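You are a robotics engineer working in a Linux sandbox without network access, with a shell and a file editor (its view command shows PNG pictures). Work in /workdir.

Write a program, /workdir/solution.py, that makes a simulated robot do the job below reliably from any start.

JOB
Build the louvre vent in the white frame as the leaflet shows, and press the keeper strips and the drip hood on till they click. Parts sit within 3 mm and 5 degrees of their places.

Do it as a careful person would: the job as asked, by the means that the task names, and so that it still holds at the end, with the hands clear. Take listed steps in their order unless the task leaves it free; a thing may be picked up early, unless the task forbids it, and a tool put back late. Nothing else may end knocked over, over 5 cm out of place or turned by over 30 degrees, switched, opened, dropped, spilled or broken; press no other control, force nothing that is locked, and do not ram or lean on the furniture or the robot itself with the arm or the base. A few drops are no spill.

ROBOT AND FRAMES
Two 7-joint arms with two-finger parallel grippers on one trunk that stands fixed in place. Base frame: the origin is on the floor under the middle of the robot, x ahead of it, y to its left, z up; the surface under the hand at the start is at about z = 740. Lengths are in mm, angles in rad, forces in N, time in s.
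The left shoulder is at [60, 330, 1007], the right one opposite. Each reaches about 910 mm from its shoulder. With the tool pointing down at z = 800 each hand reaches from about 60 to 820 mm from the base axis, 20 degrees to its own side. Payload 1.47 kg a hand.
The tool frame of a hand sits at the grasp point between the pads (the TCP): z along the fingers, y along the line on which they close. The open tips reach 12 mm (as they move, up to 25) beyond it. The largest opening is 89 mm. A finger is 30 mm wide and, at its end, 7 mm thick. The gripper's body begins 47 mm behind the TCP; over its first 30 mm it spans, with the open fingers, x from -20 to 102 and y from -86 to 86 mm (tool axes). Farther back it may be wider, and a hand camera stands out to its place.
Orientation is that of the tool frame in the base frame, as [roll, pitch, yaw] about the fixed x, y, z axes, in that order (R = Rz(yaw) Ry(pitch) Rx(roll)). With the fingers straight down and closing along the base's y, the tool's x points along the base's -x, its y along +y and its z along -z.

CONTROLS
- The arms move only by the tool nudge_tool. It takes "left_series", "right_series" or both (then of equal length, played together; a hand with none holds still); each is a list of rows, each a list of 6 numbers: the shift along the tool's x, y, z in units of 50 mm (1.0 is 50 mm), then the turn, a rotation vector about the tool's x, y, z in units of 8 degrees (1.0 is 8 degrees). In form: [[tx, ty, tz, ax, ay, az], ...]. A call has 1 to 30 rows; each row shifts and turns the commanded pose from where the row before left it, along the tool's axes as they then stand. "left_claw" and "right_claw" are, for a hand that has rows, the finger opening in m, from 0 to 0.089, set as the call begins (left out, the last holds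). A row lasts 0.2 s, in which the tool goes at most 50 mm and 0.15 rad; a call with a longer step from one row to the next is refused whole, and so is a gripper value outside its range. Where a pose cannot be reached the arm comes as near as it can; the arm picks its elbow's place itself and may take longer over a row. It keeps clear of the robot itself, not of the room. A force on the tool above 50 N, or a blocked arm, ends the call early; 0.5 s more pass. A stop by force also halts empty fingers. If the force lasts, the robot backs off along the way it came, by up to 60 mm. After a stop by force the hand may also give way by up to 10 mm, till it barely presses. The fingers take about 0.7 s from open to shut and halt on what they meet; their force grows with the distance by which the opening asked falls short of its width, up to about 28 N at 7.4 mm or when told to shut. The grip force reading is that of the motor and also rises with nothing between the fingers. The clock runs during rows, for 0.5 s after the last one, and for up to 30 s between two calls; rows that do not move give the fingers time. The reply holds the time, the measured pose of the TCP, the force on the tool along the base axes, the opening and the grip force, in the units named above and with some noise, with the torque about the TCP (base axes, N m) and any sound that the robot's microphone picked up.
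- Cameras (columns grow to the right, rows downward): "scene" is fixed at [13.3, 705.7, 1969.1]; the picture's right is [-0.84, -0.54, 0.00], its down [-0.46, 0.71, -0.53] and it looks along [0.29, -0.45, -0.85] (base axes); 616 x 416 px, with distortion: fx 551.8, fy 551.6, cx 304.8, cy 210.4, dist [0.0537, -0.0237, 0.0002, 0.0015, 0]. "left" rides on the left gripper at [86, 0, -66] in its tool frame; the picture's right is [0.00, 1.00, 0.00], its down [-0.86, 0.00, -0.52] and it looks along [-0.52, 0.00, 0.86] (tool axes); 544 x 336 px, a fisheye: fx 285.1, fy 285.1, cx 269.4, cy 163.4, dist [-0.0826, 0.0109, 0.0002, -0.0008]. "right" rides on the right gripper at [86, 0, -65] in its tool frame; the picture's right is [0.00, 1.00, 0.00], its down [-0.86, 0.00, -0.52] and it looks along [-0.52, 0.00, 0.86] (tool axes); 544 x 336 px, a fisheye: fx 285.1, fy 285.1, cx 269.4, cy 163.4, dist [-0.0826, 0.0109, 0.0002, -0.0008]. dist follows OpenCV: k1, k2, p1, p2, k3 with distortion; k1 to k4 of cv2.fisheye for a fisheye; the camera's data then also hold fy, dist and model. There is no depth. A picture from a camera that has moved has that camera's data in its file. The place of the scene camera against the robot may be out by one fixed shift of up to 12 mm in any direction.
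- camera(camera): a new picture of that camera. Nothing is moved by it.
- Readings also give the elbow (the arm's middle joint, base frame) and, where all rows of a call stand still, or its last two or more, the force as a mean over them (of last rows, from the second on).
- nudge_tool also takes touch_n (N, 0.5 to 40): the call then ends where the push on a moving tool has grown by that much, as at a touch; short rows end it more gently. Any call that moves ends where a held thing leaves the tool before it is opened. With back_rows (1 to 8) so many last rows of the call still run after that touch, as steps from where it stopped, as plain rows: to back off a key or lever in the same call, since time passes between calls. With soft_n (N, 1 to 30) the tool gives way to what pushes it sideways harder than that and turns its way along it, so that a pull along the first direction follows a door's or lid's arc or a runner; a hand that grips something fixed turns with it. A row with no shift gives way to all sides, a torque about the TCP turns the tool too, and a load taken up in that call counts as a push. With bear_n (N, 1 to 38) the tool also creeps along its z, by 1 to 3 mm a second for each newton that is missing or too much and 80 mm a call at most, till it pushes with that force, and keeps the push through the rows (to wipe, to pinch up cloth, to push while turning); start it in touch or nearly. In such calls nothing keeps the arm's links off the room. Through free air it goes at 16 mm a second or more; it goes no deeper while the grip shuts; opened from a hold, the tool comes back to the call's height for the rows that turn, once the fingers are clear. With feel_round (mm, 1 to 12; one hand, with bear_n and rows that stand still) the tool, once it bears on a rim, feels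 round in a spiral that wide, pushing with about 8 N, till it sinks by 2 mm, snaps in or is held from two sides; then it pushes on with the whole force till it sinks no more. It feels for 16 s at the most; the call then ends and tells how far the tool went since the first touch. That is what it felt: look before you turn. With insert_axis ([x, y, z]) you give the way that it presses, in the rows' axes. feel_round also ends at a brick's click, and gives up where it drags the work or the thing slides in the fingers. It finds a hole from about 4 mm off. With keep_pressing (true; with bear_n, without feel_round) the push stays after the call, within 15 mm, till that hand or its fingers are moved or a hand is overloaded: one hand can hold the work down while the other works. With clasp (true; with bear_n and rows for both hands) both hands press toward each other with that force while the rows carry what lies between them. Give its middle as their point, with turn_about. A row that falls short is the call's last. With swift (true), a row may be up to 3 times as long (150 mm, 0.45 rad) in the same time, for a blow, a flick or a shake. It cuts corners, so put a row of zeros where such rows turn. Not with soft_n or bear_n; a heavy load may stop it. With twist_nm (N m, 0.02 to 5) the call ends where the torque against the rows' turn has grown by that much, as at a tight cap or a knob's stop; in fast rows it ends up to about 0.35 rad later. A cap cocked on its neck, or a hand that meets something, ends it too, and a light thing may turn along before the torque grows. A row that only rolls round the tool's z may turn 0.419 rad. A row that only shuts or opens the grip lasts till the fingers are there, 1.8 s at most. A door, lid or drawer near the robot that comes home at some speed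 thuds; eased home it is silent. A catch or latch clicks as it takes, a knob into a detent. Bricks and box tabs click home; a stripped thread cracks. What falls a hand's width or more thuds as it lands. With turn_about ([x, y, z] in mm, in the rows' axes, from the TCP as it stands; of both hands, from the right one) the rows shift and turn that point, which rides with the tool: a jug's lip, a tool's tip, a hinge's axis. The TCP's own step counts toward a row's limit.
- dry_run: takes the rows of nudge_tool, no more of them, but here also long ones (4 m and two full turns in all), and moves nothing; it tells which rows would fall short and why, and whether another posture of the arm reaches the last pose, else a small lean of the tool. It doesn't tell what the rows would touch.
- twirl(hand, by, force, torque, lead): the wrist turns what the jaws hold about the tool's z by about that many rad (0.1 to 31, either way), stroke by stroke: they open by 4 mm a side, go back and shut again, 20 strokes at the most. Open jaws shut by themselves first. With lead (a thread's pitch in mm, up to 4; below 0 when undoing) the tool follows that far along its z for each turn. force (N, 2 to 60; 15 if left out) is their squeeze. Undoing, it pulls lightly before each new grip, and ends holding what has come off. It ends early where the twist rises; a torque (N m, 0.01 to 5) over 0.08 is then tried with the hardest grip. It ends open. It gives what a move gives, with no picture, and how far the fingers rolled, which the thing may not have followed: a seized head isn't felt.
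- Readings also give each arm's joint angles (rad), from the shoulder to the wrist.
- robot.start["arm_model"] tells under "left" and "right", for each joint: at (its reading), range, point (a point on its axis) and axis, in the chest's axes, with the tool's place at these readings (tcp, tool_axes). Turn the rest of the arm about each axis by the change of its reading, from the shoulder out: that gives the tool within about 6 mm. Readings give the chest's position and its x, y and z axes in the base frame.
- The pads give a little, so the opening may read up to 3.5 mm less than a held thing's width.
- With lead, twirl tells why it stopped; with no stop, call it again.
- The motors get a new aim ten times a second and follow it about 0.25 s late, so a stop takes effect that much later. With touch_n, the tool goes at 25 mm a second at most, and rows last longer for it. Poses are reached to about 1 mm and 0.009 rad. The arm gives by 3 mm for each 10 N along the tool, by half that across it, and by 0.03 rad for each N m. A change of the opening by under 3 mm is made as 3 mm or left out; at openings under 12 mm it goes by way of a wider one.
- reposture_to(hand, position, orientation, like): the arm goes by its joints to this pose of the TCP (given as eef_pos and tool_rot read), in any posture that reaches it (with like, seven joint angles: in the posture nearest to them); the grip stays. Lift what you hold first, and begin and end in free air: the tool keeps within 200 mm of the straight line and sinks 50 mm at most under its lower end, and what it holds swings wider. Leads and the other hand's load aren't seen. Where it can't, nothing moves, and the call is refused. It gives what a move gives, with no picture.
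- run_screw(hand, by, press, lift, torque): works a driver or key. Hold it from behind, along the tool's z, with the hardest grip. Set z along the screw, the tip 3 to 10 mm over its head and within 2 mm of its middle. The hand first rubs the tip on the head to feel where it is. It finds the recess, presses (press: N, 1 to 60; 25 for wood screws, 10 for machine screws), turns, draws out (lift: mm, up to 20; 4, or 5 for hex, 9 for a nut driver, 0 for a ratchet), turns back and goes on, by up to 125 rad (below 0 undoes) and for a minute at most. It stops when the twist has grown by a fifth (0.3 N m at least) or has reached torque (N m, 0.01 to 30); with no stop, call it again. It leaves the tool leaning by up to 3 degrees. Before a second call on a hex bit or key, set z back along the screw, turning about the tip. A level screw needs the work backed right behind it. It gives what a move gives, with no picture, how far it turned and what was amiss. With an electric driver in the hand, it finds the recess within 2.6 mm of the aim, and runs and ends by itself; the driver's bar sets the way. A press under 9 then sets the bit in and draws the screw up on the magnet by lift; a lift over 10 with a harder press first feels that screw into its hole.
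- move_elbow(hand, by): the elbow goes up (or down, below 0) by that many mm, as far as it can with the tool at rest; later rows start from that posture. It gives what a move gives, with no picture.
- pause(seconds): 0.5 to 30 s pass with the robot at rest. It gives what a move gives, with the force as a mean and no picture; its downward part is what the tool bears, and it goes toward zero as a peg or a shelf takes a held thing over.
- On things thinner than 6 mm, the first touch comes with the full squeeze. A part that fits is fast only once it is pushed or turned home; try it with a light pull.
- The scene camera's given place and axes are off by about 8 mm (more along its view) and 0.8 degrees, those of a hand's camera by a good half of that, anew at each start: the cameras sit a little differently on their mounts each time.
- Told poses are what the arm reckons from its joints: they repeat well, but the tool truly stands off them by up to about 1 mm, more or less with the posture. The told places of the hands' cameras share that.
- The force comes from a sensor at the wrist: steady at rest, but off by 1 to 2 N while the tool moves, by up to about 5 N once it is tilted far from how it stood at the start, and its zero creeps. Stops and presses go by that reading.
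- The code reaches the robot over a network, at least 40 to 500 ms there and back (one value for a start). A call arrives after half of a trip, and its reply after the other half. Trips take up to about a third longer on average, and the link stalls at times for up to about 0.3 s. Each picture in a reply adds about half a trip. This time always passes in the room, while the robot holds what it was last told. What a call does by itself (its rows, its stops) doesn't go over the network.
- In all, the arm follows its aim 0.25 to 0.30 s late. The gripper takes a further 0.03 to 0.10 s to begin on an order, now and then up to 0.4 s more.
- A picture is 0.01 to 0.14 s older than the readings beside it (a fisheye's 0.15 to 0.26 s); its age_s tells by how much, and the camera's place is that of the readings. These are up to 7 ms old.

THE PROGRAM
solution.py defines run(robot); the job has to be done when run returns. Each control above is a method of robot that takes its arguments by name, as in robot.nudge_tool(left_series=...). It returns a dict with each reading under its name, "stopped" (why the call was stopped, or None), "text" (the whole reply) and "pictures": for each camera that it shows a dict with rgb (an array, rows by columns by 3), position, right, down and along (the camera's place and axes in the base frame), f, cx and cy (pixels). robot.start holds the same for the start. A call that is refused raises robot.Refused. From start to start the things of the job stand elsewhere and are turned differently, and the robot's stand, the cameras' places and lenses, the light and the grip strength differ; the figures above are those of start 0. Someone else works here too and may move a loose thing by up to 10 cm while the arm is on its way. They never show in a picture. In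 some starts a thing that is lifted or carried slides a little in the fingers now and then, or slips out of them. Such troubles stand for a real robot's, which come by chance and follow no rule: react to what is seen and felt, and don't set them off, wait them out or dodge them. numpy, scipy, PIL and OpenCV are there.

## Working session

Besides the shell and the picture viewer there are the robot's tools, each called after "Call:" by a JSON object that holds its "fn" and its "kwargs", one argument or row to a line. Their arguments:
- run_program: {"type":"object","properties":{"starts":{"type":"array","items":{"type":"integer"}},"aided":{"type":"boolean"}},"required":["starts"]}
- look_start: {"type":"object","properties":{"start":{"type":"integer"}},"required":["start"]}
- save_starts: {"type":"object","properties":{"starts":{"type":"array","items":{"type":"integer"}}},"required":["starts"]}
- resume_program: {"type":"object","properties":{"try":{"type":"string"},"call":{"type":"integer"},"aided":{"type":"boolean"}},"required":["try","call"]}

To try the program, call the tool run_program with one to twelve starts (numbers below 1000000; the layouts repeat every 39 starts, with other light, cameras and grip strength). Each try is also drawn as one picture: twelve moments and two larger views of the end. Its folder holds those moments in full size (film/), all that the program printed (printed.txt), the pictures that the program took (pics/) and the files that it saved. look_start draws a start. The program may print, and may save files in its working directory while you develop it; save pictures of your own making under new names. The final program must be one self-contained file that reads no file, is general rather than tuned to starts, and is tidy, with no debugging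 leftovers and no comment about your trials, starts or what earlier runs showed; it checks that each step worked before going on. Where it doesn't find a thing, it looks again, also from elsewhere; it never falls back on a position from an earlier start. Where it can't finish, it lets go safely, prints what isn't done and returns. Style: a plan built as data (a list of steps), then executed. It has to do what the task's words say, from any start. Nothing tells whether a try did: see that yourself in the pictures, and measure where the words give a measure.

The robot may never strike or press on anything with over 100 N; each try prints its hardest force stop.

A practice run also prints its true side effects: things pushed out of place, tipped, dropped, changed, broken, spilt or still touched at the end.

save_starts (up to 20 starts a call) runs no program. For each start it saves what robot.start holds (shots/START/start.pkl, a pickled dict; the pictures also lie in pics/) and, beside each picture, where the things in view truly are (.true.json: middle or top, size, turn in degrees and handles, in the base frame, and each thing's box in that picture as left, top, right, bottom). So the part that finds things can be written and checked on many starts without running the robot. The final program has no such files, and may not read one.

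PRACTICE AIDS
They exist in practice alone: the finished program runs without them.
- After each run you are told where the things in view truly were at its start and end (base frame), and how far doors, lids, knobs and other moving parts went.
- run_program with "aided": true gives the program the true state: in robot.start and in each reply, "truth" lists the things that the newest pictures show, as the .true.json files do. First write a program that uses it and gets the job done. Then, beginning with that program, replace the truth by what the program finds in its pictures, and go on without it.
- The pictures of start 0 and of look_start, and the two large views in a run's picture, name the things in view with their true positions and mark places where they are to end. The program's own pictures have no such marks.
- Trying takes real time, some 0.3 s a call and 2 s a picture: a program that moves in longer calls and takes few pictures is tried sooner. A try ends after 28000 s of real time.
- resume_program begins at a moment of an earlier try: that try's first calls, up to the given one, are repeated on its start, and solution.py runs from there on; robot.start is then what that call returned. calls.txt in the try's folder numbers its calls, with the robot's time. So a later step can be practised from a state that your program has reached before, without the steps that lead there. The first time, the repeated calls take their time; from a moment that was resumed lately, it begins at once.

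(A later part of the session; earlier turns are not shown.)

```bash
cd /workdir && cat mk.sh && wc -l src/*.py && cat src/e_plan.py src/f_bench.py
```

```text
#!/bin/bash
cd /workdir; cat src/*.py > solution.py; for f in "$@"; do cat dev/$f.py >> solution.py; done; python3 -m py_compile solution.py && wc -l solution.py
  203 src/a_geometry.py
  189 src/b_vision.py
  149 src/c_find.py
  201 src/d_robot.py
  100 src/e_plan.py
  171 src/f_bench.py
  370 src/g_job.py
 1383 total


# ---------------------------------------------------------------- grasps and the plan

@functools.cache
def hand_shape(gap):
    return Shape(hand_prisms(gap), 6)


def clearance(shape, pose, things):
    """How near a shape at this pose comes to the nearest of the things, up to 60 mm."""
    points, least = moved(pose, shape.points), 60.0
    for thing in things:
        local, hull = moved(inv(thing.pose), points), thing.kind.hull
        near = ((local > hull.low - least) & (local < hull.high + least)).all(1)
        if near.any():
            least = min(least, hull.distance(local[near]).min(), shape.distance(moved(inv(pose), thing.outline())).min())
    return least


@dataclass(eq=False)
class Grasp:
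    tool: np.ndarray      # in the part's axes
    width: float
    opening: float
    closing: float
    cost: float
    twist: float = 0      # by so much the closing fingers turn the part


def pinches(width, opening, top, tips, offsets, pitches, yaws=(0, 180), closing=0):
    """Grasps across a part, with the lowest corner of the fingers at one of the heights in tips.

    Offsets shift the pinched patch from the part's middle and pitches lean the hand, both toward its camera.
    The first of each series is the one preferred.
    """
    for tip, offset, pitch, yaw in itertools.product(tips, offsets, pitches, yaws):
        tool = shift(z=tip + 15 * abs(math.sin(math.radians(pitch)))) @ turn('y', -pitch) @ shift(z=tip_reach(width))
        pad = moved(tool, np.mgrid[-14.5:15, 0:1, 0.5:40].reshape(3, -1).T - [0, 0, tip_reach(width)])
        middle = pad[pad[:, 2] < top, 0].mean()
        cost = 0.3 * abs(tip - tips[0]) + 0.08 * abs(offset) + 0.06 * abs(pitch - pitches[0])
        yield Grasp(turn('z', yaw) @ shift(-offset - middle) @ tool @ DOWN, width, opening, closing, cost)


GRASPS = {
    SCREEN: [*pinches(3.5, 20, 17, (6.5,), (0,), (0, -15, 15, -30), (90, 270))],
    COMB: [*pinches(12, 24, COMB_HEIGHT, (29,), (0, 27, -27, 54), (0, -15, 15, -30, -45))],
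    SLAT: [*pinches(3, 12, 38, (19, 24), (0, 20, -20), (0, -15, 15, -30))],
    KEEPER: [*pinches(19, 27, 12.4, (3, 6.5), (0, 25, -25, 50, -50), (0, -15, 15, -30, -45))],
    HOOD: [*pinches(24.8, 32, 6, (-11,), (45, -45, 54, -54), (0, -15, 15, -30, -45))],
}
MAKESHIFT = {KEEPER: [*pinches(19, 23.5, 12.4, (6.5,), (90, -90), (0, -15, 15, -30))]}  # to get it out of a tight place
# The hood's sloping lip holds only by its very edge, so on the table it can just be slid; it is lifted by an overhang.
SLIDING = [*pinches(24.8, 34, 3, (1,), (0,), (0, -15, -30, -45))]
TURNING = [replace(grasp, tool=turn('z', twist) @ grasp.tool, twist=twist, cost=abs(twist) / 10)
           for grasp in pinches(20, 52, 8, (1,), (0,), (-45,)) for twist in (25, -25, 40, -40)]
FINGER_TIPS = [*pinches(0, 0, 1.2, (0,), (0,), (0, -15, 15, -30, 30, -45))]


AS_IT_IS = (np.eye(4),)
EITHER_END = (np.eye(4), turn('z', 180))
LEANING = tuple(shift(0, -7.5, 11) @ turn('x', angle) @ shift(0, 7.5, -11) for angle in (0, 4, 8, 12))


@dataclass
class Step:
    task: str
    kind: Kind
    seat: np.ndarray      # where the part belongs, in the frame's axes
    way: tuple            # heights over the seat: start of the way in, places to feel that it runs free, end
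    slack: float          # so far short of the end it may be let go
    top: np.ndarray       # where the finger tips feel for the seated part, in its axes
    variants: tuple = AS_IT_IS  # turns of the part on its way in that do as well
    push: float = 0       # with so many N a part that clicks is pushed while it is still held
    presses: tuple = ()   # places along a part that clicks at which the finger tips press it home
    sweep: np.ndarray = None  # the line along which the finger tips meet a raised end of a slat


def slot(k):
    """The seat of the slat in slot k, counted from the red block."""
    mouth = shift(FIRST_SLOT + k * SLOT_PITCH, 0, FLOOR + COMB_HEIGHT)
    return mouth @ turn('y', -SLOT_LEAN) @ turn('z', 90) @ shift(z=-44)


SIDES = (('left', 1), ('right', -1))
UPRIGHT = turn('x', SLOT_LEAN)
PLAN = [
    Step('lay the insect screen into the frame', SCREEN, shift(z=FLOOR), (56, 42, 0), 10,
         shift(z=17) @ turn('z', 90), EITHER_END),
    *[Step(f'stand a comb along the {side} wall', COMB, shift(0, s * (COMB_SEAT - 0.7), FLOOR), (56, 42, 22, 0), 3.5,
           shift(2, 0, COMB_HEIGHT)) for side, s in SIDES],
    *[Step(f'slide slat {SLOT_COUNT - k} into its slots', SLAT, slot(k), (56, 5), 20,
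           shift(z=38), EITHER_END, sweep=shift(0, -4, 49)) for k in range(SLOT_COUNT - 1, 0, -1)],
    Step('start the last slat in its slots by the near wall and let it slide home', SLAT, slot(0), (56, 25.5), 8,
         shift(0, -1.5, 38) @ UPRIGHT @ shift(y=3), EITHER_END, sweep=shift(z=47) @ UPRIGHT @ shift(y=2.5)),
    *[Step(f'press a keeper strip onto the {side} comb', KEEPER, shift(0, s * COMB_SEAT, 56.7), (18, 0), 11,
           shift(z=12.4), EITHER_END, push=20, presses=(0, 70, -70)) for side, s in SIDES],
    Step('press the drip hood onto the far wall', HOOD, shift(116.1, 0, 48) @ turn('z', -90), (22, 0), 9.5,
         shift(0, -7.5, 14.7) @ turn('z', 90), LEANING, presses=(0, 45, -45)),
]


# ---------------------------------------------------------------- getting about and looking

AIR = 105  # hands travel so high over the table


def obstacle(*limits):
    shape = Shape([box(*limits)], 20)
    return Kind('obstacle', shape, shape, '', 0, [])


RACKS = {SLAT: obstacle(-62, 62, -15, 15, 0, 20), COMB: obstacle(-58, 58, -20, 20, 0, 20)}
TABLE_TOP, ARM_BASE = obstacle(-2, 900, -900, 900, -40, 0), obstacle(-75, 75, -75, 75, -300, 60)


class Bench:
    """The two hands and what they know of the table."""

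    def __init__(self, robot):
        readings = dict(robot.start)
        self.hands = [Hand(robot, side, readings) for side in ('right', 'left')]
        self.table, self.frame, self.top = TABLE_HEIGHT, None, None
        self.fixed, self.loose = [], []
        self.furniture = [Thing(ARM_BASE, shift(*hand.shoulder)) for hand in self.hands]

    def things(self, but=None):
        return [thing for thing in self.fixed + self.loose if thing is not but]

    @staticmethod
    def bodies(gap, load, tool):
        return [(hand_shape(round(gap)), tool)] + ([(load.kind.hull, tool @ load.pose)] if load else [])

    def height(self, gap, load, tool):
        """How far the lowest point of a hand and its load is over the table."""
        return min(moved(pose, shape.points)[:, 2].min() for shape, pose in self.bodies(gap, load, tool)) - self.table

    def raised(self, gap, load, tool):
        return shift(z=max(0, AIR - self.height(gap, load, tool))) @ tool

    def is_free(self, hand, postures):
        """Whether arm, hand and load stay in free air in all of these postures."""
        for tool, elbow, wrist in zip(*hand.chain(postures)):
            links = np.vstack([np.linspace(elbow, wrist, 5), np.linspace(wrist, (tool @ shift(z=-150))[:3, 3], 3)])
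            if self.height(hand.gap, hand.load, tool) < AIR - 22 or links[:, 2].min() < self.table + 140:
                return False
            if any(thing.distance(links).min() < 70 for thing in self.fixed):
                return False
            if any(clearance(*body, self.fixed) < 10 for body in self.bodies(hand.gap, hand.load, tool)):
                return False
        return True

    def routes(self, hand, start, end):
        """Yields the straight swing, then detours that pass higher and nearer to the shoulder."""
        yield [start, end]
        middle = (start + end) / 2
        tool = hand.chain(middle)[0]
        inward = unit((hand.shoulder - tool[:3, 3]) * [1, 1, 0])
        for up, back in ((60, 0), (60, 80), (140, 80), (140, 170), (220, 220)):
            options = hand.postures(shift(*inward * back) @ shift(z=up) @ self.raised(hand.gap, hand.load, tool))
            if len(options):
                yield [start, options[norm(options - middle, axis=1).argmin()], end]
        yield [start, hand.rest, end]

    def swing_to(self, hand, postures, opening=None):
        """Lifts the hand into free air, sets its opening, and swings it to the first posture to which there is a way."""
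        lifted = self.raised(hand.gap, hand.load, hand.aim)
        if lifted[2, 3] > hand.aim[2, 3] + 5:
            hand.move(lifted, stride=25)
        if opening is not None and abs(hand.gap - opening) > 1:
            hand.grip(opening)
        for joints in postures:
            for route in self.routes(hand, hand.joints, joints):
                if self.is_free(hand, np.vstack([np.linspace(a, b, 16)[1:] for a, b in zip(route, route[1:])])):
                    with contextlib.suppress(hand.robot.Refused):
                        for posture in route[1:]:
                            hand.swing(posture)
                        return
        raise Trouble(f'the {hand.side} hand finds no free way')

    def park(self, but=None):
        for hand in self.hands:
            if hand is not but and abs(hand.joints - hand.rest).max() > 0.2:
                self.swing_to(hand, [hand.rest])

    def travel(self, hand, tools, opening=None):
        """Takes the hand to the first pose, ready for the others; the other hand makes room."""
        self.park(but=hand)
        self.swing_to(hand, hand.ranked_postures(tools, hand.joints), opening)

    def viewpoints(self, hand, point, distance, tilts):
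        """Yields strain and tool pose for the ways in which the hand's camera can look at a point."""
        for azimuth, tilt in itertools.product(range(-180, 180, 30), tilts):
            back = (turn('z', azimuth) @ turn('y', -tilt))[:3, 2]
            tool = camera_at(point + distance * back, azimuth, tilt + 6)
            strain = hand.effort(tool)
            if strain < 6 and self.height(WIDE_OPEN, None, tool) > AIR \
                    and clearance(hand_shape(WIDE_OPEN), tool, self.fixed) > 35:
                yield strain + norm(difference(hand.aim, tool)[3:]) / 300, tool

    def look(self, point, count=1, distance=280, tilts=(5, 20, 35), hands=None):
        """Pictures of a point from up to so many sides, taken by the hand that gets there more easily."""
        choices = [(hand, list(self.viewpoints(hand, point, distance, tilts))) for hand in hands or self.hands]
        hand, views = max(choices, key=lambda choice: sum(1 / (1 + strain) for strain, _ in choice[1]))
        chosen = []
        while views and len(chosen) < count:
            scores = [min([norm(difference(tool, other)[3:]) for other in chosen], default=0) / 20 - strain
                      for strain, tool in views]
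            chosen.append(views.pop(np.argmax(scores))[1])
        return self.pictures(hand, sorted(chosen, key=heading))

    def pictures(self, hand, tools):
        shots = []
        for tool in tools:
            with contextlib.suppress(Trouble):
                self.travel(hand, [tool], WIDE_OPEN)
                shots.append(hand.shoot())
        return shots

    def sweep(self, x):
        """Pictures of the whole table from higher up than anything on it."""
        views = ((400, -15, 15), (140, 0, 15), (140, 0, 42), (300, -15, 42))
        return [shot for hand in self.hands for shot in self.pictures(
            hand, [camera_at((x, y * hand.outward, 1150), azimuth * hand.outward, tilt) for y, azimuth, tilt in views])]

    def find_frame(self):
        """Finds the frame and calibrates both cameras on it, keeping off whatever stands behind it."""
        shots = []
        for x in (430, 500, 360):
            shots += self.sweep(x)
            for frame in search(FRAME, 1, shots, (300, 850, -350, 400), self.table, [])[:1]:
                self.fixed = [frame, Thing(LEAFLET, frame.pose @ shift(140) @ turn('z', -90))]
                for hand in self.hands:
                    shots += self.look(frame.pose[:3, 3] + [0, 0, 30], 6, 290, (5, 20, 35, 50), [hand])
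                frame.pose, support = calibrate(self.hands, shots, FRAME.shape, frame.pose)
                if support > 0.7:
                    self.frame, self.table = frame, frame.pose[2, 3]
                    for hand in self.hands:
                        hand.calibrated = True
                    return shots
                for hand in self.hands:
                    hand.mount = CAMERA_MOUNT
        raise Trouble('the frame is not to be found')

    def scan(self, count=1, distance=330):
        """Pictures of the table all round the frame."""
        spots = ((-40, -300), (250, -300), (250, 0), (250, 300), (-40, 280), (-130, 0))
        return [shot for x, y in spots for shot in self.look(self.frame.pose[:3, 3] + [x, y, 0], count, distance)]

    def table_area(self):
        return self.top.pose[0, 3] - 70, 1080, -640, 700

    def survey(self, kinds):
        """Finds the frame, the leaflet, the table's edge and so many parts of each kind."""
        shots = self.find_frame()
        for leaflet in search(LEAFLET, 1, shots, (self.frame.pose[0, 3], 1080, -640, 700), self.table, [self.frame])[:1]:
            self.fixed = [self.frame, leaflet]
        shots += self.scan()
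        self.top = Thing(TABLE_TOP, table_edge(shots, self.frame.pose))
        for kind, count in kinds.items():
            self.loose += search(kind, count, shots, self.table_area(), self.table, self.things())[:count]
        self.furniture += [Thing(RACKS[part.kind], part.pose @ shift(z=self.table - part.pose[2, 3]))
                           for part in self.loose if part.pose[2, 3] > self.table + 2]

    def find_again(self, kind, last_seen):
        """Looks for a part round the place where it was last seen, then all over the table."""
        if last_seen is not None:
            x, y = last_seen[:2]
            yield from search(kind, 1, self.look(last_seen, 3), (x - 230, x + 230, y - 230, y + 230),
                              self.table, self.things())[:1]
        yield from search(kind, 2, self.scan(2, 300), self.table_area(), self.table, self.things())[:2]
```

```bash
cd /workdir && cat src/g_job.py
```

```text
# ---------------------------------------------------------------- building

@dataclass
class Carry:
    hand: Hand
    grasp: Grasp
    variant: np.ndarray = None  # how the part is turned on its way into its seat, if it goes there
    track: tuple = ()           # else the poses through which it goes to a spot where it is taken anew


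PLAY_IN_HAND = {COMB: (1, 0.3, 3, 0.4, 2, 0.4), HOOD: (2, 1.5, 3, 5, 2, 0.5)}  # shifts and turns, in tool axes


def handiest(costs):
    """Of the holds whose costs are given, the three cheapest of each hand."""
    ranked = sorted(costs, key=lambda hold: (hold[0].side, costs[hold]))
    return [hold for _, holds in itertools.groupby(ranked, lambda hold: hold[0]) for hold in list(holds)[:3]]


class Builder(Bench):
    """Picks the parts up and builds them in."""

    def __init__(self, robot):
        super().__init__(robot)
        self.in_hand, self.last_seen, self.hand_at_frame = None, None, None

    @property
    def clicks(self):
        return sum(hand.clicks for hand in self.hands)

    def course(self, grasp, kind, poses):
        """The tool poses that hold a part in the given poses, after one in free air over the first."""
        tools = [pose @ grasp.tool for pose in poses]
        return [self.raised(grasp.opening, kind and Thing(kind, inv(grasp.tool)), tools[0]), *tools]

    def cost(self, hand, grasp, part, poses):
        """How awkward it is to hold the part in a series of poses; infinite where it cannot be done."""
        above, *_, tool = self.course(grasp, part.kind, poses)
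        strain = hand.effort(above, tool)
        if strain > 8:
            return math.inf
        room = clearance(hand_shape(grasp.opening), tool, [self.top, *self.things(part), *self.furniture])
        if room < 0.3 or clearance(hand_shape(grasp.opening), above, self.fixed) < 12:
            return math.inf
        return strain + max(0, 3 - room)

    def holds(self, part, poses, grasps):
        """The cost of each hand and grasp that can hold the part in these poses."""
        costs = {(hand, grasp): grasp.cost + self.cost(hand, grasp, part, poses)
                 for hand in self.hands for grasp in grasps}
        return {hold: cost for hold, cost in costs.items() if cost < math.inf}

    @staticmethod
    def way_in(step, variant, frame):
        return [frame @ step.seat @ variant @ shift(z=height) for height in step.way]

    def seating(self, hold, part, step):
        """The cost of leading the part into its seat with this hold, and the variant that is best for that."""
        costs = [40 * math.sqrt(1 - variant[2, 2]) + self.cost(*hold, part, self.way_in(step, variant, self.frame.pose))
                 for variant in step.variants]
        return min(costs), step.variants[np.argmin(costs)]

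    def relays(self, part, picks, ends):
        """Yields cost and carry for the ways to set a part down at a spot from which it can go to its seat."""
        firsts, seconds = handiest(picks), handiest(ends)
        for x, y, angle in itertools.product(range(-90, 211, 60), (-330, -260, -190, 190, 260, 330), range(0, 360, 30)):
            spot = self.frame.pose @ shift(x, y) @ turn('z', angle)
            if clearance(part.kind.hull, spot, self.things(part) + self.furniture) > 40:
                onward = min((ends[hold] + self.cost(*hold, part, [spot]) for hold in seconds), default=math.inf)
                for hold in firsts if onward < math.inf else ():
                    yield onward + picks[hold] + self.cost(*hold, part, [spot]), Carry(*hold, track=(spot,))

    def tracks(self, part, ends):
        """Yields cost and track for the ways to slide a part over the table's edge, or at least nearer to it."""
        for y in (-320, -285, -355):
            corners = [shift(*(self.frame.pose @ shift(x, y) - part.pose)[:3, 3]) @ part.pose for x in (90, 180)]
            if norm((corners[0] - part.pose)[:3, 3]) > 80:
                yield 40, (corners[0],)
            for angle in (0, 180):
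                end = self.top.pose @ shift(20, y) @ turn('z', angle)
                onward = min((cost + self.cost(*hold, part, [end]) for hold, cost in ends.items()), default=math.inf)
                yield from ((onward, track) for track in [(end,), *[(corner, end) for corner in corners]])

    def slides(self, part, ends):
        """Yields cost and carry for the free tracks along which a hand can slide the part."""
        firsts = self.holds(part, [part.pose], SLIDING)
        for cost, track in self.tracks(part, ends):
            poses = [pose for a, b in zip((part.pose, *track), track) for pose in between(a, b, 25, 15)[1:]]
            rooms = [clearance(part.kind.hull, pose, self.things(part) + self.furniture) for pose in poses]
            for hand, grasp in handiest(firsts) if cost < math.inf and min(rooms) > 3 else ():
                tools = [pose @ grasp.tool for pose in (part.pose, *poses[::-3][::-1])]
                effort = hand.follow(tools)[1].min(initial=math.inf) * len(tools) / 3 + 30 / min(rooms)
                yield cost + grasp.cost + effort + sum(self.cost(hand, grasp, part, [pose]) for pose in track), \
                    Carry(hand, grasp, track=track)

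    def turns(self, part):
        """Yields cost and carry for the ways to turn a far part on the spot, so that a leaning hand can take it."""
        for (hand, grasp), cost in self.holds(part, [part.pose], TURNING).items():
            if clearance(part.kind.hull, part.pose @ turn('z', grasp.twist), self.things(part) + self.furniture) > 3:
                yield cost, Carry(hand, grasp, track=(part.pose,))

    def choices(self, part, step):
        """Yields groups of costs and carries: first those that lead straight into the seat, then the roundabout."""
        picks = self.holds(part, [part.pose], GRASPS[part.kind])
        seatings = {hold: self.seating(hold, part, step) for hold in picks}
        yield [(picks[hold] + cost, Carry(*hold, variant)) for hold, (cost, variant) in seatings.items()]
        ends = {hold: self.seating(hold, part, step)[0] + hold[1].cost
                for hold in itertools.product(self.hands, GRASPS[part.kind])}
        ends = {hold: cost for hold, cost in ends.items() if cost < math.inf}
        picks.update(self.holds(part, [part.pose], MAKESHIFT.get(part.kind, ())))
        yield self.slides(part, ends) if part.kind is HOOD else self.relays(part, picks, ends)
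        yield self.turns(part)

    def plan_carry(self, part, step):
        for options in self.choices(part, step):
            cost, carry = min(options, key=lambda option: option[0], default=(math.inf, None))
            if cost < math.inf:
                return carry
        raise Trouble(f'the {part.kind.name} cannot be reached')

    def look_over(self, part, carry):
        """Brings the hand over the part, the last joint a quarter turn off, and takes a picture from the side."""
        hand, course = carry.hand, self.course(carry.grasp, part.kind, [part.pose])
        self.park(but=hand)
        turned = [joints - np.eye(7)[6] * math.copysign(math.pi / 2, joints[6]) * s
                  for joints in hand.ranked_postures(course, hand.joints) for s in (1, -1)]
        try:
            self.swing_to(hand, [joints for joints in turned if abs(joints[6]) < JOINT_HIGH[6]], WIDE_OPEN)
        except Trouble:
            return self.look(part.pose[:3, 3], 2, 240)
        return [hand.shoot()]

    def confirm(self, part, shots):
        """Corrects the part's pose from close by; tells whether it is there at all.

        Unless the part has been moved, its heading is better known from the many earlier pictures.
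        """
        shape, others, trials = part.kind.shape, self.things(part), []
        for across in (0, 5, -5, 10, -10):
            rough = fit_on_plane(shots, shape, part.pose @ shift(y=across), others, (5, 3, 1.5))[0]
            trials.append(fit_on_plane(shots, shape, slid_along(shots, shape, rough, others), others, (2, 1, 0.7)))
        new_pose, new_fit = max(trials, key=lambda trial: trial[1].support)
        part.pose, fit = fit_on_plane(shots, shape, part.pose, others, (2, 1.5, 1, 1), (3, 3, 1, 0.005))
        if new_fit.support > fit.support and norm(difference(part.pose, new_pose)) > 3:
            part.pose, fit = new_pose, new_fit
        return fit.support > 0.52

    def candidates(self, kind):
        """Yields the known parts of a kind, the surest first, then those that a new search turns up."""
        yield from sorted([part for part in self.loose if part.kind is kind], key=lambda part: -part.merit)[:1]
        for part in self.find_again(kind, self.last_seen):
            self.loose.append(part)
            yield part

    def approach(self, step):
        """Ends with a hand over a part that has just been seen in its place; gives the part and the carry."""
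        for part in self.candidates(step.kind):
            for _ in range(4):
                carry, before = self.plan_carry(part, step), part.pose
                if not self.confirm(part, self.look_over(part, carry)):
                    break
                change = difference(before, part.pose)
                if norm(change) < 6 and self.cost(carry.hand, carry.grasp, part, [part.pose]) < math.inf:
                    return part, carry
            self.loose.remove(part)
            self.last_seen = part.pose[:3, 3]
        raise Trouble(f'no {step.kind.name} is to be found')

    @staticmethod
    def descend(hand, goal, stride=5.0):
        """Moves toward the goal for as long as it gets on; gives the distance that is left."""
        left = math.inf
        while True:
            touched = hand.move(goal, stride, touch=4)
            before, left = left, norm(difference(hand.pose, goal)[:3])
            if not touched or left > before - 1:
                return left

    @staticmethod
    def check_grip(hand, grasp):
        if not (max(1.2, grasp.width - 3.5) < hand.gap < grasp.width + 2.5 and hand.reading('grip_force') > 6):
            raise Trouble('the part is not in the fingers')

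    def pick_up(self, part, hand, grasp):
        above, tool = self.course(grasp, part.kind, [part.pose])
        self.travel(hand, [above, tool], grasp.opening)
        hand.move(shift(z=55) @ tool, stride=25)
        if self.descend(hand, tool) > 4:
            raise Trouble(f'something keeps the hand from the {part.kind.name}')
        hand.grip(grasp.closing)
        hand.load = Thing(part.kind, motion(difference(hand.pose, tool) * [1, 0, 1, 0, 1, 0]) @ inv(grasp.tool))
        self.in_hand = part, hand, grasp
        self.loose.remove(part)
        self.check_grip(hand, grasp)
        hand.move(shift(z=25) @ tool, stride=8)
        hand.move(above, stride=20)
        self.check_grip(hand, grasp)

    def slide(self, part, hand, grasp, track):
        """Pinches the part with the finger tips on the table, and slides it along the track as far as it goes."""
        poses = [pose for a, b in zip((part.pose, *track), track) for pose in between(a, b, 80, 30)]
        above, tool, *onward = self.course(grasp, None, poses)
        self.travel(hand, [above, tool, *onward], grasp.opening)
        self.descend(hand, shift(z=3) @ tool)
        hand.move(shift(z=-5) @ tool, stride=1, touch=3)
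        height = (hand.pose - tool)[2, 3]
        if height > 2:
            raise Trouble(f'something keeps the hand from the {part.kind.name}')
        hand.move(shift(z=height - 3) @ tool)
        hand.grip(grasp.closing)
        with contextlib.suppress(Trouble):
            for pose in track:
                if hand.move(shift(z=height - 2.5) @ pose @ grasp.tool, stride=5, touch=20):
                    break
        reached = hand.pose @ inv(grasp.tool) @ turn('z', grasp.twist)
        part.pose, part.merit = shift(*reached[:2, 3], self.table) @ turn('z', heading(reached)), 2.0
        hand.grip(grasp.opening)

    def release(self, hand, grasp):
        hand.grip(grasp.opening)
        hand.load, self.in_hand = None, None

    def set_down(self, spot):
        part, hand, grasp = self.in_hand
        self.travel(hand, self.course(grasp, part.kind, [spot]))
        self.check_grip(hand, grasp)
        self.descend(hand, spot @ shift(z=-1) @ inv(hand.load.pose), 3)
        self.release(hand, grasp)
        part.pose, part.merit = spot, 2.0
        self.loose.append(part)

    def measure(self, hand):
        """From one picture: how the load sits in the hand, and the frame's pose as this hand has it here."""
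        shot, load = hand.shoot(), hand.load
        if load.kind in PLAY_IN_HAND:
            starts = [shift(z=slid) @ load.pose for slid in (0, 4, 8)]
            fits = [fit_edges([shot], load.kind.shape, lambda values, _: inv(hand.mount) @ motion(values) @ start,
                              PLAY_IN_HAND[load.kind], (6, 4, 2, 1, 0.7)) for start in starts]
            best = np.argmax([fit.support for fit in fits])
            load.pose = motion(fits[best].values) @ starts[best]
        blockers = self.things(self.frame) + [Thing(load.kind, shot.tool @ load.pose)]
        fit = fit_edges([shot], FRAME.shape, lambda values, _: inv(shot.camera) @ self.frame.pose @ motion(values),
                        (0.7, 0.7, 0.5, 0.02, 0.02, 0.15), (2, 1, 0.7), blockers)
        return self.frame.pose @ motion(fit.values)

    def lead_in(self, hand, way, step):
        """Leads the load along its way. Gives None if it got in, else the torque about its cross axis."""
        tools = [pose @ inv(hand.load.pose) for pose in way]
        hand.move(shift(z=8) @ tools[0], stride=10, still=2)
        aims = [hand.correct(tool) for tool in tools]
        self.descend(hand, aims[0], 4)
        free, clicks = hand.feel(), hand.clicks
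        for aim in aims[1:]:
            left = self.descend(hand, aim, 2.5)
            torque = (hand.feel() - free)[1] @ way[0][:3, 1]
            if left > step.slack or (abs(torque) > 200 and aim is not aims[-1]):
                return torque
        if step.push:
            hand.move(shift(z=-12) @ aims[-1], stride=1.5, touch=step.push)
            if hand.clicks == clicks:
                return torque
        return None

    def build_in(self, step, variant):
        part, hand, grasp = self.in_hand
        self.travel(hand, self.course(grasp, part.kind, self.way_in(step, variant, self.frame.pose)))
        above, along = hand.aim, 0.0
        for across in (0, 0, 0.8, -0.8, 1.6, -1.6):
            self.check_grip(hand, grasp)
            way = [pose @ shift(along, across) for pose in self.way_in(step, variant, self.measure(hand))]
            torque = self.lead_in(hand, way, step)
            if torque is None:
                break
            along += 0.7 * np.sign(torque) * (abs(torque) > 100)
            hand.move(way[0] @ inv(hand.load.pose), stride=5)
            hand.move(above, stride=10)
        else:
            raise Trouble(f'the {part.kind.name} does not go in')
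        self.release(hand, grasp)
        hand.move(way[-1] @ shift(z=35) @ inv(way[-1]) @ hand.aim, stride=8)
        part.pose = way[-1] @ shift(z=-step.way[-1]) @ inv(variant)

    def stroke(self, part, start, end, force):
        """Moves shut finger tips from start through end till they meet the force; gives how far short they stay."""
        costs = {(hand, tips): tips.cost + self.cost(hand, tips, part, [start, end]) + 3 * (hand is not self.hand_at_frame)
                 for hand in self.hands for tips in FINGER_TIPS}
        hand, tips = min(costs, key=costs.get)
        if costs[hand, tips] == math.inf:
            raise Trouble(f'the finger tips cannot get at the {part.kind.name}')
        direction = unit(end[:3, 3] - start[:3, 3])
        self.travel(hand, self.course(tips, None, [start, end]), 0)
        hand.move(start @ tips.tool, stride=12)
        hand.move(shift(*direction * (4 + force / 2)) @ end @ tips.tool, stride=2, touch=force)
        short = direction @ (end @ tips.tool - hand.pose)[:3, 3]
        hand.move(start @ tips.tool, stride=10)
        return short

    def press(self, part, spot, force):
        """Presses on a spot of the part; gives how much higher than in its seat the part is there."""
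        return self.stroke(part, part.pose @ spot @ shift(z=22), part.pose @ spot, force)

    def settle(self, part, step, clicks):
        """Presses the part home, if need be after sweeping a raised end off a wall; tells whether it is seated."""
        for _ in range(3):
            heights = [self.press(part, shift(along) @ step.top, 28) for along in step.presses]
            heights = heights or [self.press(part, step.top, 6)]
            if max(heights) < -2.5:
                self.last_seen = part.pose[:3, 3]
                raise Trouble(f'the {part.kind.name} has been lost')
            if max(np.abs(heights)) < 2.5 and (not step.presses or self.clicks > clicks):
                return True
            for end in (1, -1) if step.sweep is not None else ():
                self.stroke(part, *[part.pose @ shift(end * along) @ step.sweep for along in (125, 95)], 5)
        part.pose, part.merit = part.pose @ shift(z=np.mean(heights)), 2.0
        return False

    def attempt(self, step):
        for _ in range(5):
            part, carry = self.approach(step)
            if carry.grasp in SLIDING + TURNING:
                self.slide(part, carry.hand, carry.grasp, carry.track)
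                continue
            self.pick_up(part, carry.hand, carry.grasp)
            if not carry.track:
                break
            self.set_down(carry.track[-1])
        else:
            raise Trouble(f'the {part.kind.name} cannot be brought to the frame')
        clicks, self.hand_at_frame = self.clicks, carry.hand
        self.build_in(step, carry.variant)
        if not self.settle(part, step, clicks):
            self.loose.append(part)
            raise (Jam if part.kind is SLAT else Trouble)(f'the {part.kind.name} is not in its seat')
        self.fixed.append(part)

    def let_go(self):
        """Puts back what a hand still holds, or notes where it was lost."""
        if self.in_hand is not None:
            part, hand, grasp = self.in_hand
            try:
                self.check_grip(hand, grasp)
                self.set_down(part.pose)
            except Trouble:
                self.last_seen = np.r_[hand.pose[:2, 3], self.table]
                self.release(hand, grasp)

    def carry_out(self, step):
        for attempts_left in reversed(range(4)):
            try:
                return self.attempt(step)
            except Trouble as trouble:
                self.let_go()
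                if isinstance(trouble, Jam) or not attempts_left:
                    raise


def run(robot):
    builder, steps = Builder(robot), list(PLAN)
    try:
        builder.survey({kind: sum(step.kind is kind for step in steps) for kind in (SCREEN, COMB, KEEPER, HOOD, SLAT)})
        while steps:
            builder.carry_out(steps[0])
            steps.pop(0)
        print('The louvre vent is built.')
    except (Trouble, robot.Refused) as trouble:
        print(f'Stopped: {trouble}. Not done: ' + '; '.join(step.task for step in steps))
    with contextlib.suppress(Trouble, robot.Refused):
        builder.park()
```

```bash
cd /workdir && cat src/d_robot.py src/c_find.py
```

```text
# ---------------------------------------------------------------- arms and hands

UPPER_ARM, FOREARM = np.array([52.5, 0, 293]), np.array([-77.5, 0, 342.5])
WRIST, TOOL_LENGTH = np.array([-76, 0, 97.0]), 149.8
JOINT_LOW = np.array([-3.054, -2.024, -3.054, 0.76, -3.054, -1.658, -3.054])
JOINT_HIGH = np.array([3.054, 2.059, 3.054, 3.159, 3.054, 3.106, 3.054])
CAMERA_TILT = 31.06
CAMERA_MOUNT = shift(86.5, 0, -66.4) @ turn('y', -CAMERA_TILT) @ turn('z', 90)
ROW_UNITS = np.array([50, 50, 50, 8, 8, 8])
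WIDE_OPEN = 89


class Trouble(Exception):
    """Something did not go as planned."""


class Jam(Trouble):
    """A part is stuck where it cannot be taken out again."""


def about(axis, angles):
    """Rotation matrices for an array of joint angles."""
    i, j = {'y': (2, 0), 'z': (0, 1)}[axis]
    matrices = np.tile(np.eye(3), np.shape(angles) + (1, 1))
    matrices[..., i, i] = matrices[..., j, j] = np.cos(angles)
    matrices[..., j, i], matrices[..., i, j] = np.sin(angles), -np.sin(angles)
    return matrices


def wrapped(angles):
    return (angles + np.pi) % (2 * np.pi) - np.pi


def camera_at(position, azimuth, tilt):
    """The tool pose that puts the camera at the position, tilted from straight down toward the azimuth."""
    facing = turn('z', azimuth) @ turn('y', CAMERA_TILT - tilt) @ DOWN
    return shift(*position) @ facing @ shift(*-CAMERA_MOUNT[:3, 3])


class Arm:
    """The kinematics of one arm."""

    def __init__(self, side):
        self.side, self.outward = side, 1 if side == 'left' else -1
        self.shoulder = np.array([60, 330 * self.outward, 1007.0])
        self.signs = np.array([-self.outward, 1] * 4)[:7]

    def chain(self, joints):
        """The tool's pose and the places of elbow and wrist, for one posture or many."""
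        angles = (joints * self.signs).T
        upper = about('z', angles[0]) @ about('y', angles[1]) @ about('z', angles[2])
        fore = upper @ about('y', angles[3])
        flange = fore @ about('z', angles[4]) @ about('y', angles[5])
        elbow = self.shoulder + upper @ UPPER_ARM
        wrist = elbow + fore @ FOREARM
        tool = np.tile(np.eye(4), joints.shape[:-1] + (1, 1))
        tool[..., :3, :3] = flange @ about('z', angles[6] + np.pi)
        tool[..., :3, 3] = wrist + flange @ (WRIST + [0, 0, TOOL_LENGTH])
        return tool, elbow, wrist

    def postures(self, tool):
        """Joint angles that give the tool this pose, for a close series of angles of the last joint."""
        q7 = np.linspace(-3.05, 3.05, 240)
        flange = tool[:3, :3] @ about('z', -q7 - np.pi)
        reach = tool[:3, 3] - flange @ (WRIST + [0, 0, TOOL_LENGTH]) - self.shoulder
        bend = ((reach ** 2).sum(1) - UPPER_ARM @ UPPER_ARM - FOREARM @ FOREARM) / (2 * norm(UPPER_ARM) * norm(FOREARM))
        q4 = math.atan2(*UPPER_ARM[::2]) - math.atan2(*FOREARM[::2]) + np.arccos(np.clip(bend, -1, 1))
        in_forearm, in_flange = about('y', -q4) @ UPPER_ARM + FOREARM, np.einsum('nji,nj->ni', flange, reach)
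        sine = -in_flange[:, 1] / in_forearm[:, 0]
        fits = (abs(bend) < 1) & (abs(sine) < 1)
        q4, q7, flange, in_forearm, in_flange, sine = (v[fits] for v in (q4, q7, flange, in_forearm, in_flange, sine))
        found = []
        for q5 in (np.arcsin(sine), wrapped(np.pi - np.arcsin(sine))):
            q6 = wrapped(np.arctan2(np.cos(q5) * in_forearm[:, 0], in_forearm[:, 2])
                         - np.arctan2(in_flange[:, 0], in_flange[:, 2]))
            upper = flange @ about('y', -q6) @ about('z', -q5) @ about('y', -q4)
            for s in (1, -1):
                q1, q2 = np.arctan2(s * upper[:, 1, 2], s * upper[:, 0, 2]), s * np.arccos(upper[:, 2, 2].clip(-1, 1))
                found.append(np.c_[q1, q2, np.arctan2(s * upper[:, 2, 1], -s * upper[:, 2, 0]), q4, q5, q6, q7])
        joints = np.vstack(found) * self.signs
        return joints[((joints > JOINT_LOW) & (joints < JOINT_HIGH)).all(1)]

    def strain(self, joints):
        """How awkward postures are: near the joints' limits, twisted, or with a low elbow."""
        margin = np.minimum(joints - JOINT_LOW, JOINT_HIGH - joints)
        sag = np.maximum(0, 1200 - self.chain(joints)[1][..., 2]) / 150
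        return np.maximum(0, 0.5 - margin) ** 2 @ [20, 20, 20, 10, 20, 20, 20] + sag ** 2 \
            + joints ** 2 @ [0.1, 0, 0.3, 0, 0.3, 0, 0]

    def effort(self, *tools):
        """The least strain with which the hardest of the poses can be held; infinite if it is out of reach."""
        return max(self.strain(self.postures(tool)).min(initial=math.inf) for tool in tools)

    def follow(self, tools):
        """The postures for the first pose, and for each the mean cost of going on through the others."""
        options = self.postures(tools[-1])
        costs = self.strain(options)
        for tool in reversed(tools[:-1]):
            earlier = self.postures(tool)
            onward = costs + 4 * cdist(earlier, options, 'sqeuclidean')
            options, costs = earlier, self.strain(earlier) + onward.min(1, initial=math.inf)
        return options, costs / len(tools)

    def ranked_postures(self, tools, near):
        """Yields a few unlike postures for the first pose from which the others follow smoothly, best first."""
        options, costs = self.follow(tools)
        costs = costs + 0.2 * ((options - near) ** 2).sum(1)
        for _ in range(5):
            if costs.min(initial=math.inf) < math.inf:
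                best = options[costs.argmin()]
                yield best
                costs[abs(options - best).max(1) < 0.7] = math.inf


class Hand(Arm):
    """One hand of the robot. It keeps the pose last commanded (aim) and what it holds (load, in tool axes)."""

    def __init__(self, robot, side, readings):
        super().__init__(side)
        self.robot, self.readings = robot, readings
        self.aim, self.load, self.clicks = self.pose, None, 0
        self.mount, self.calibrated = CAMERA_MOUNT, False
        resting = self.postures(shift(300, 560 * self.outward, 1080) @ turn('z', -40 * self.outward) @ DOWN)
        self.rest = resting[self.strain(resting).argmin()]

    def reading(self, name):
        return np.array(self.readings[f'{self.side}_{name}'], float)

    @property
    def pose(self):
        pose = shift(*self.reading('eef_pos'))
        pose[:3, :3] = Rotation.from_euler('xyz', self.reading('tool_rot')).as_matrix()
        return pose

    @property
    def joints(self):
        return self.reading('joint angles')

    @property
    def gap(self):
        return float(self.reading('finger_gap'))

    def call(self, control, **arguments):
        """Works a control of the robot; gives the reason why it stopped early, or an empty text."""
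        reply = getattr(self.robot, control)(**arguments)
        self.readings.update(reply)
        self.clicks += bool(re.search(r'heard.*(snap|click)', reply['text']))
        return reply['stopped'] or ''

    def give_up(self, reason):
        self.aim = self.pose
        raise Trouble(f'the {self.side} hand was stopped: {reason}')

    def move(self, goal, stride=40.0, touch=None, opening=None, still=0):
        """Goes straight to the goal, by stride mm a row; tells whether a touch of so many N ended the move."""
        start, way = self.aim, difference(self.aim, goal)
        poses = between(start, goal, stride, 7) + [goal] * still
        rows = [(difference(a, b) / ROW_UNITS).round(6).tolist() for a, b in zip(poses, poses[1:])]
        options = {'touch_n': touch} if touch else {}
        if opening is not None:
            options[f'{self.side}_claw'] = opening / 1000
        for first in range(0, len(rows), 30):
            reason = self.call('nudge_tool', **{f'{self.side}_series': rows[first:first + 30]}, **options)
            if touch and "row's line" in reason:
                done = difference(start, self.pose)[:3] @ way[:3] / (way[:3] @ way[:3])
                self.aim = start @ motion(way * np.clip(done, 0, 1))
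                return True
            if reason:
                self.give_up(reason)
        self.aim = goal
        return False

    def correct(self, goal):
        """The aim that brings the tool to the goal, in view of how it now stands off its aim."""
        return goal @ inv(self.pose) @ self.aim

    def grip(self, opening):
        """Sets the opening; should something slip from between the fingers meanwhile, they go on."""
        with contextlib.suppress(Trouble):
            return self.move(self.aim, opening=opening)
        return self.move(self.aim, opening=opening)

    def swing(self, joints):
        """Goes by the joints to a posture."""
        tool = self.chain(joints)[0]
        reason = self.call('reposture_to', hand=self.side, position=tool[:3, 3].tolist(), like=joints.tolist(),
                           orientation=Rotation.from_matrix(tool[:3, :3]).as_euler('xyz').tolist())
        if reason:
            self.give_up(reason)
        self.aim = tool

    def feel(self):
        """Force and torque (N mm) on the tool at rest, in the base axes."""
        self.call('pause', seconds=0.6)
        return np.array([self.reading('ft_force'), 1000 * self.reading('torque')])

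    def shoot(self):
        self.call('pause', seconds=0.6)
        return Shot(self, self.robot.camera(camera=self.side)['pictures'][self.side], self.pose, self.gap)


# ---------------------------------------------------------------- the things of the job

def ramp(value, none, full):
    return np.clip((value - none) / (full - none), 0, 1)


def blueness(rgb):
    return (rgb[..., 2] - rgb[..., 0]) / (rgb.mean(-1) + 0.1)


COLOURS = {  # from 0 to 1, of colours that are given as multiples of the table's
    'red': lambda rgb: ramp(rgb[..., 0] / (rgb[..., 1] + 0.05), 1.3, 1.8),
    'white': lambda rgb: ramp(rgb.mean(-1), 1.0, 1.25),
    'paper': lambda rgb: ramp(blueness(rgb), 0.0, 0.06) * ramp(rgb.mean(-1), 0.7, 0.9),
    'black': lambda rgb: ramp(rgb[..., 0], 0.8, 0.5) * ramp(blueness(rgb), -0.2, 0),
    'bluish': lambda rgb: ramp(rgb[..., 2] - rgb[..., 0], -0.05, 0.1) * ramp(rgb[..., 0], 1.0, 0.8),
    'blue': lambda rgb: ramp(blueness(rgb), 0.02, 0.2) * ramp(rgb[..., 2], 0.35, 0.65),
}


@dataclass(eq=False)
class Kind:
    name: str
    shape: Shape          # what its edges look like
    hull: Shape           # what it hides and is in the way of
    colour: str
    level: float          # the height of the face by which it is found
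    patches: list         # rectangles (x0, x1, y0, y1) that have the colour, seen from above
    feet: tuple = (0,)    # heights at which it may stand, on the table or in a rack
    symmetric: bool = True


def bar(length, width, height, edges_above=-math.inf):
    return Shape([box(-length / 2, length / 2, -width / 2, width / 2, 0, height)], 4, edges_above)


FRAME = Kind('frame', frame_shape(), frame_shape(), 'red', 34.7, [(-127, -114, -55, 55)], symmetric=False)
LEAFLET = Kind('leaflet', Shape([prism([(0, 0), (0.2, 0), (142.2, 265), (142, 265)], 0, -210, 210)], 10),
               Shape([prism([(-8, 0), (290, 0), (150, 272), (132, 272)], 0, -220, 220)], 12),
               'paper', 0, [(-205, 205, 3, 12)], symmetric=False)
SCREEN = Kind('screen', screen_shape(), Shape([box(-106, 106, -78, 78, 0, 5), box(-1.5, 1.5, -20, 20, 5, 17)]),
              'blue', 5, [(-103, 103, 71, 75), (-103, 103, -75, -71), (-2, 2, -70, 70)])
COMB = Kind('comb', comb_shape(), bar(213, 12, COMB_HEIGHT), 'black', COMB_HEIGHT, [(-104, 104, -4, 4)], (0, 4), False)
SLAT = Kind('slat', bar(188, 3, 38, 17), bar(188, 3, 38), 'bluish', 38, [(-92, 92, 0, 0)], (5,))
KEEPER = Kind('keeper strip', bar(212, 19, 12.4), bar(212, 19, 12.4), 'white', 12.4, [(-104, 104, -7, 7)])
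HOOD = Kind('drip hood', hood_shape(), hood_shape(), 'blue', 14.7, [(-71, 71, -10, 7)], symmetric=False)


@dataclass(eq=False)
class Thing:
    kind: Kind
    pose: np.ndarray
    merit: float = 0.0

    def distance(self, points):
        return self.kind.hull.distance(moved(inv(self.pose), points))

    def outline(self):
        return moved(self.pose, self.kind.hull.points)


def overhead_view(shots, grid, table):
    """At each point of a level grid: the mean colour, in multiples of the table's, and the mean edge.

    An edge is a complex number: its strength, up to 1, at twice the angle of its normal.
    """
    colours, edges, weights = 0, 0, 1e-6
    for shot in shots:
        pixels, sight = shot.project(grid), shot.camera[:3, 3] - grid
        weight = shot.shows(pixels) * (300 * sight[..., 2] / (sight ** 2).sum(-1)) ** 3
        colour = sample(shot.rgb, pixels) / table_colour(shot, table)
        tone = np.log(colour + 0.15)
        slope = (cv2.Sobel(tone, -1, 1, 0) + 1j * cv2.Sobel(tone, -1, 0, 1)) ** 2
        colours = colours + weight[..., None] * colour
        edges = edges + weight * slope.sum(-1) / (abs(slope).sum(-1) + 0.15)
        weights = weights + weight
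    return colours / weights[..., None], edges / weights


def likely_poses(kind, shots, area, table, others, grain=2.0):
    """Yields scores and poses, best first, at which the kind's top face shows its colour and its edges."""
    x0, x1, y0, y1 = area
    grid = np.stack(np.meshgrid(np.arange(x0, x1, grain), np.arange(y0, y1, grain), [table]), -1)[:, :, 0]
    colours, edges = overhead_view(shots, grid + [0, 0, kind.level + np.mean(kind.feet)], table)
    colours = COLOURS[kind.colour](colours)
    for thing in others:
        local, hull = moved(inv(thing.pose), grid)[..., :2], thing.kind.hull
        colours[((local > hull.low[:2]) & (local < hull.high[:2])).all(-1)] = 0
    level = (abs(kind.shape.points[:, 2] - kind.level) < 0.5) & (abs(kind.shape.tangents[:, 2]) < 0.01)
    rim, tangents = kind.shape.points[level], kind.shape.tangents[level]
    face = np.array([(x, y, 0) for x0, x1, y0, y1 in kind.patches
                     for x in np.linspace(x0, x1, 9) for y in np.linspace(y0, y1, 5)])
    margin = int(2 * norm(rim, axis=1).max() / grain) + 4
    colours, edges = np.pad(colours, margin), np.pad(edges, margin)
    best, angles = np.zeros(colours.shape), np.zeros(colours.shape)
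    coloured = np.flatnonzero(colours > 0.25)
    for angle in np.arange(0, 180 if kind.symmetric else 360, 2.0):
        turned = turn('z', angle)
        to_face, to_rim = [(moved(turned, points) / grain).round().astype(int) @ [1, colours.shape[1], 0]
                           for points in (face, rim)]
        cells = coloured - to_face[len(face) // 2]
        cells = cells[colours.take(cells[:, None] + to_face[::6]).mean(1) > 0.35]
        normals = -(moved(turned, tangents) @ [1, 1j, 0]) ** 2
        score = (edges.take(cells[:, None] + to_rim) @ normals.conj()).real / len(rim)
        score *= colours.take(cells[:, None] + to_face).mean(1)
        better = score > best.flat[cells]
        best.flat[cells[better]], angles.flat[cells[better]] = score[better], angle
    best, angles = best[margin:-margin, margin:-margin], angles[margin:-margin, margin:-margin]
    while best.max() > 0.1:
        peak = np.unravel_index(best.argmax(), best.shape)
        pose = shift(*grid[peak]) @ turn('z', angles[peak])
        yield best[peak], pose
        best[(abs(moved(inv(pose), grid)[..., :2]) < kind.shape.high[:2] * [1, 0.5] + 8).all(-1)] = 0


def table_edge(shots, frame):
    """The frame's pose, drawn back to the long edge before it at which the table's colour ends."""
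    steps = np.arange(-400, -130, 1.5)
    grid = moved(frame, np.stack(np.meshgrid(steps, np.arange(-400, 400, 1.5), [0]), -1)[:, :, 0])
    colours, edges = overhead_view(shots, grid, frame[2, 3])
    bare = ramp(norm(colours - 1, axis=2), 0.5, 0.2)
    strength = (edges.real[:, :-6] * bare[:, 6:]).mean(0)
    return frame @ shift(steps[np.convolve(strength, (1, 2, 3, 2, 1), 'same').argmax()])


def best_shots(shots, point, count=6):
    """The pictures that show the point largest."""
    showing = [shot for shot in shots if shot.shows(shot.project(point + np.eye(3) * 40)).any()]
    return sorted(showing, key=lambda shot: norm(shot.camera[:3, 3] - point))[:count]


def search(kind, count, shots, area, table, others):
    """Up to so many things of a kind within the area, the surest first, that stand clear of the others."""
    found = []
    for score, seed in itertools.islice(likely_poses(kind, shots, area, table, others), 2 * count + 3):
        near = best_shots(shots, seed[:3, 3])
        flips = (0, 180) if kind in (COMB, HOOD) else (0,)
        trials = [fit_on_plane(near, kind.shape, seed @ shift(z=foot) @ turn('z', flip), others)
                  for foot in kind.feet for flip in flips]
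        pose, fit = max(trials, key=lambda trial: trial[1].support)
        pose, fit = fit_on_plane(near, kind.shape, slid_along(near, kind.shape, pose, others), others, (1.5, 1, 0.7))
        found.append(Thing(kind, pose, math.sqrt(score) * fit.support * min(1, fit.count / 60)))
    kept = []
    for thing in sorted(found, key=lambda thing: -thing.merit):
        if all((other.distance(thing.outline()) < -0.5).mean() < 0.03 for other in [*others, *kept]):
            kept.append(thing)
    return kept
```

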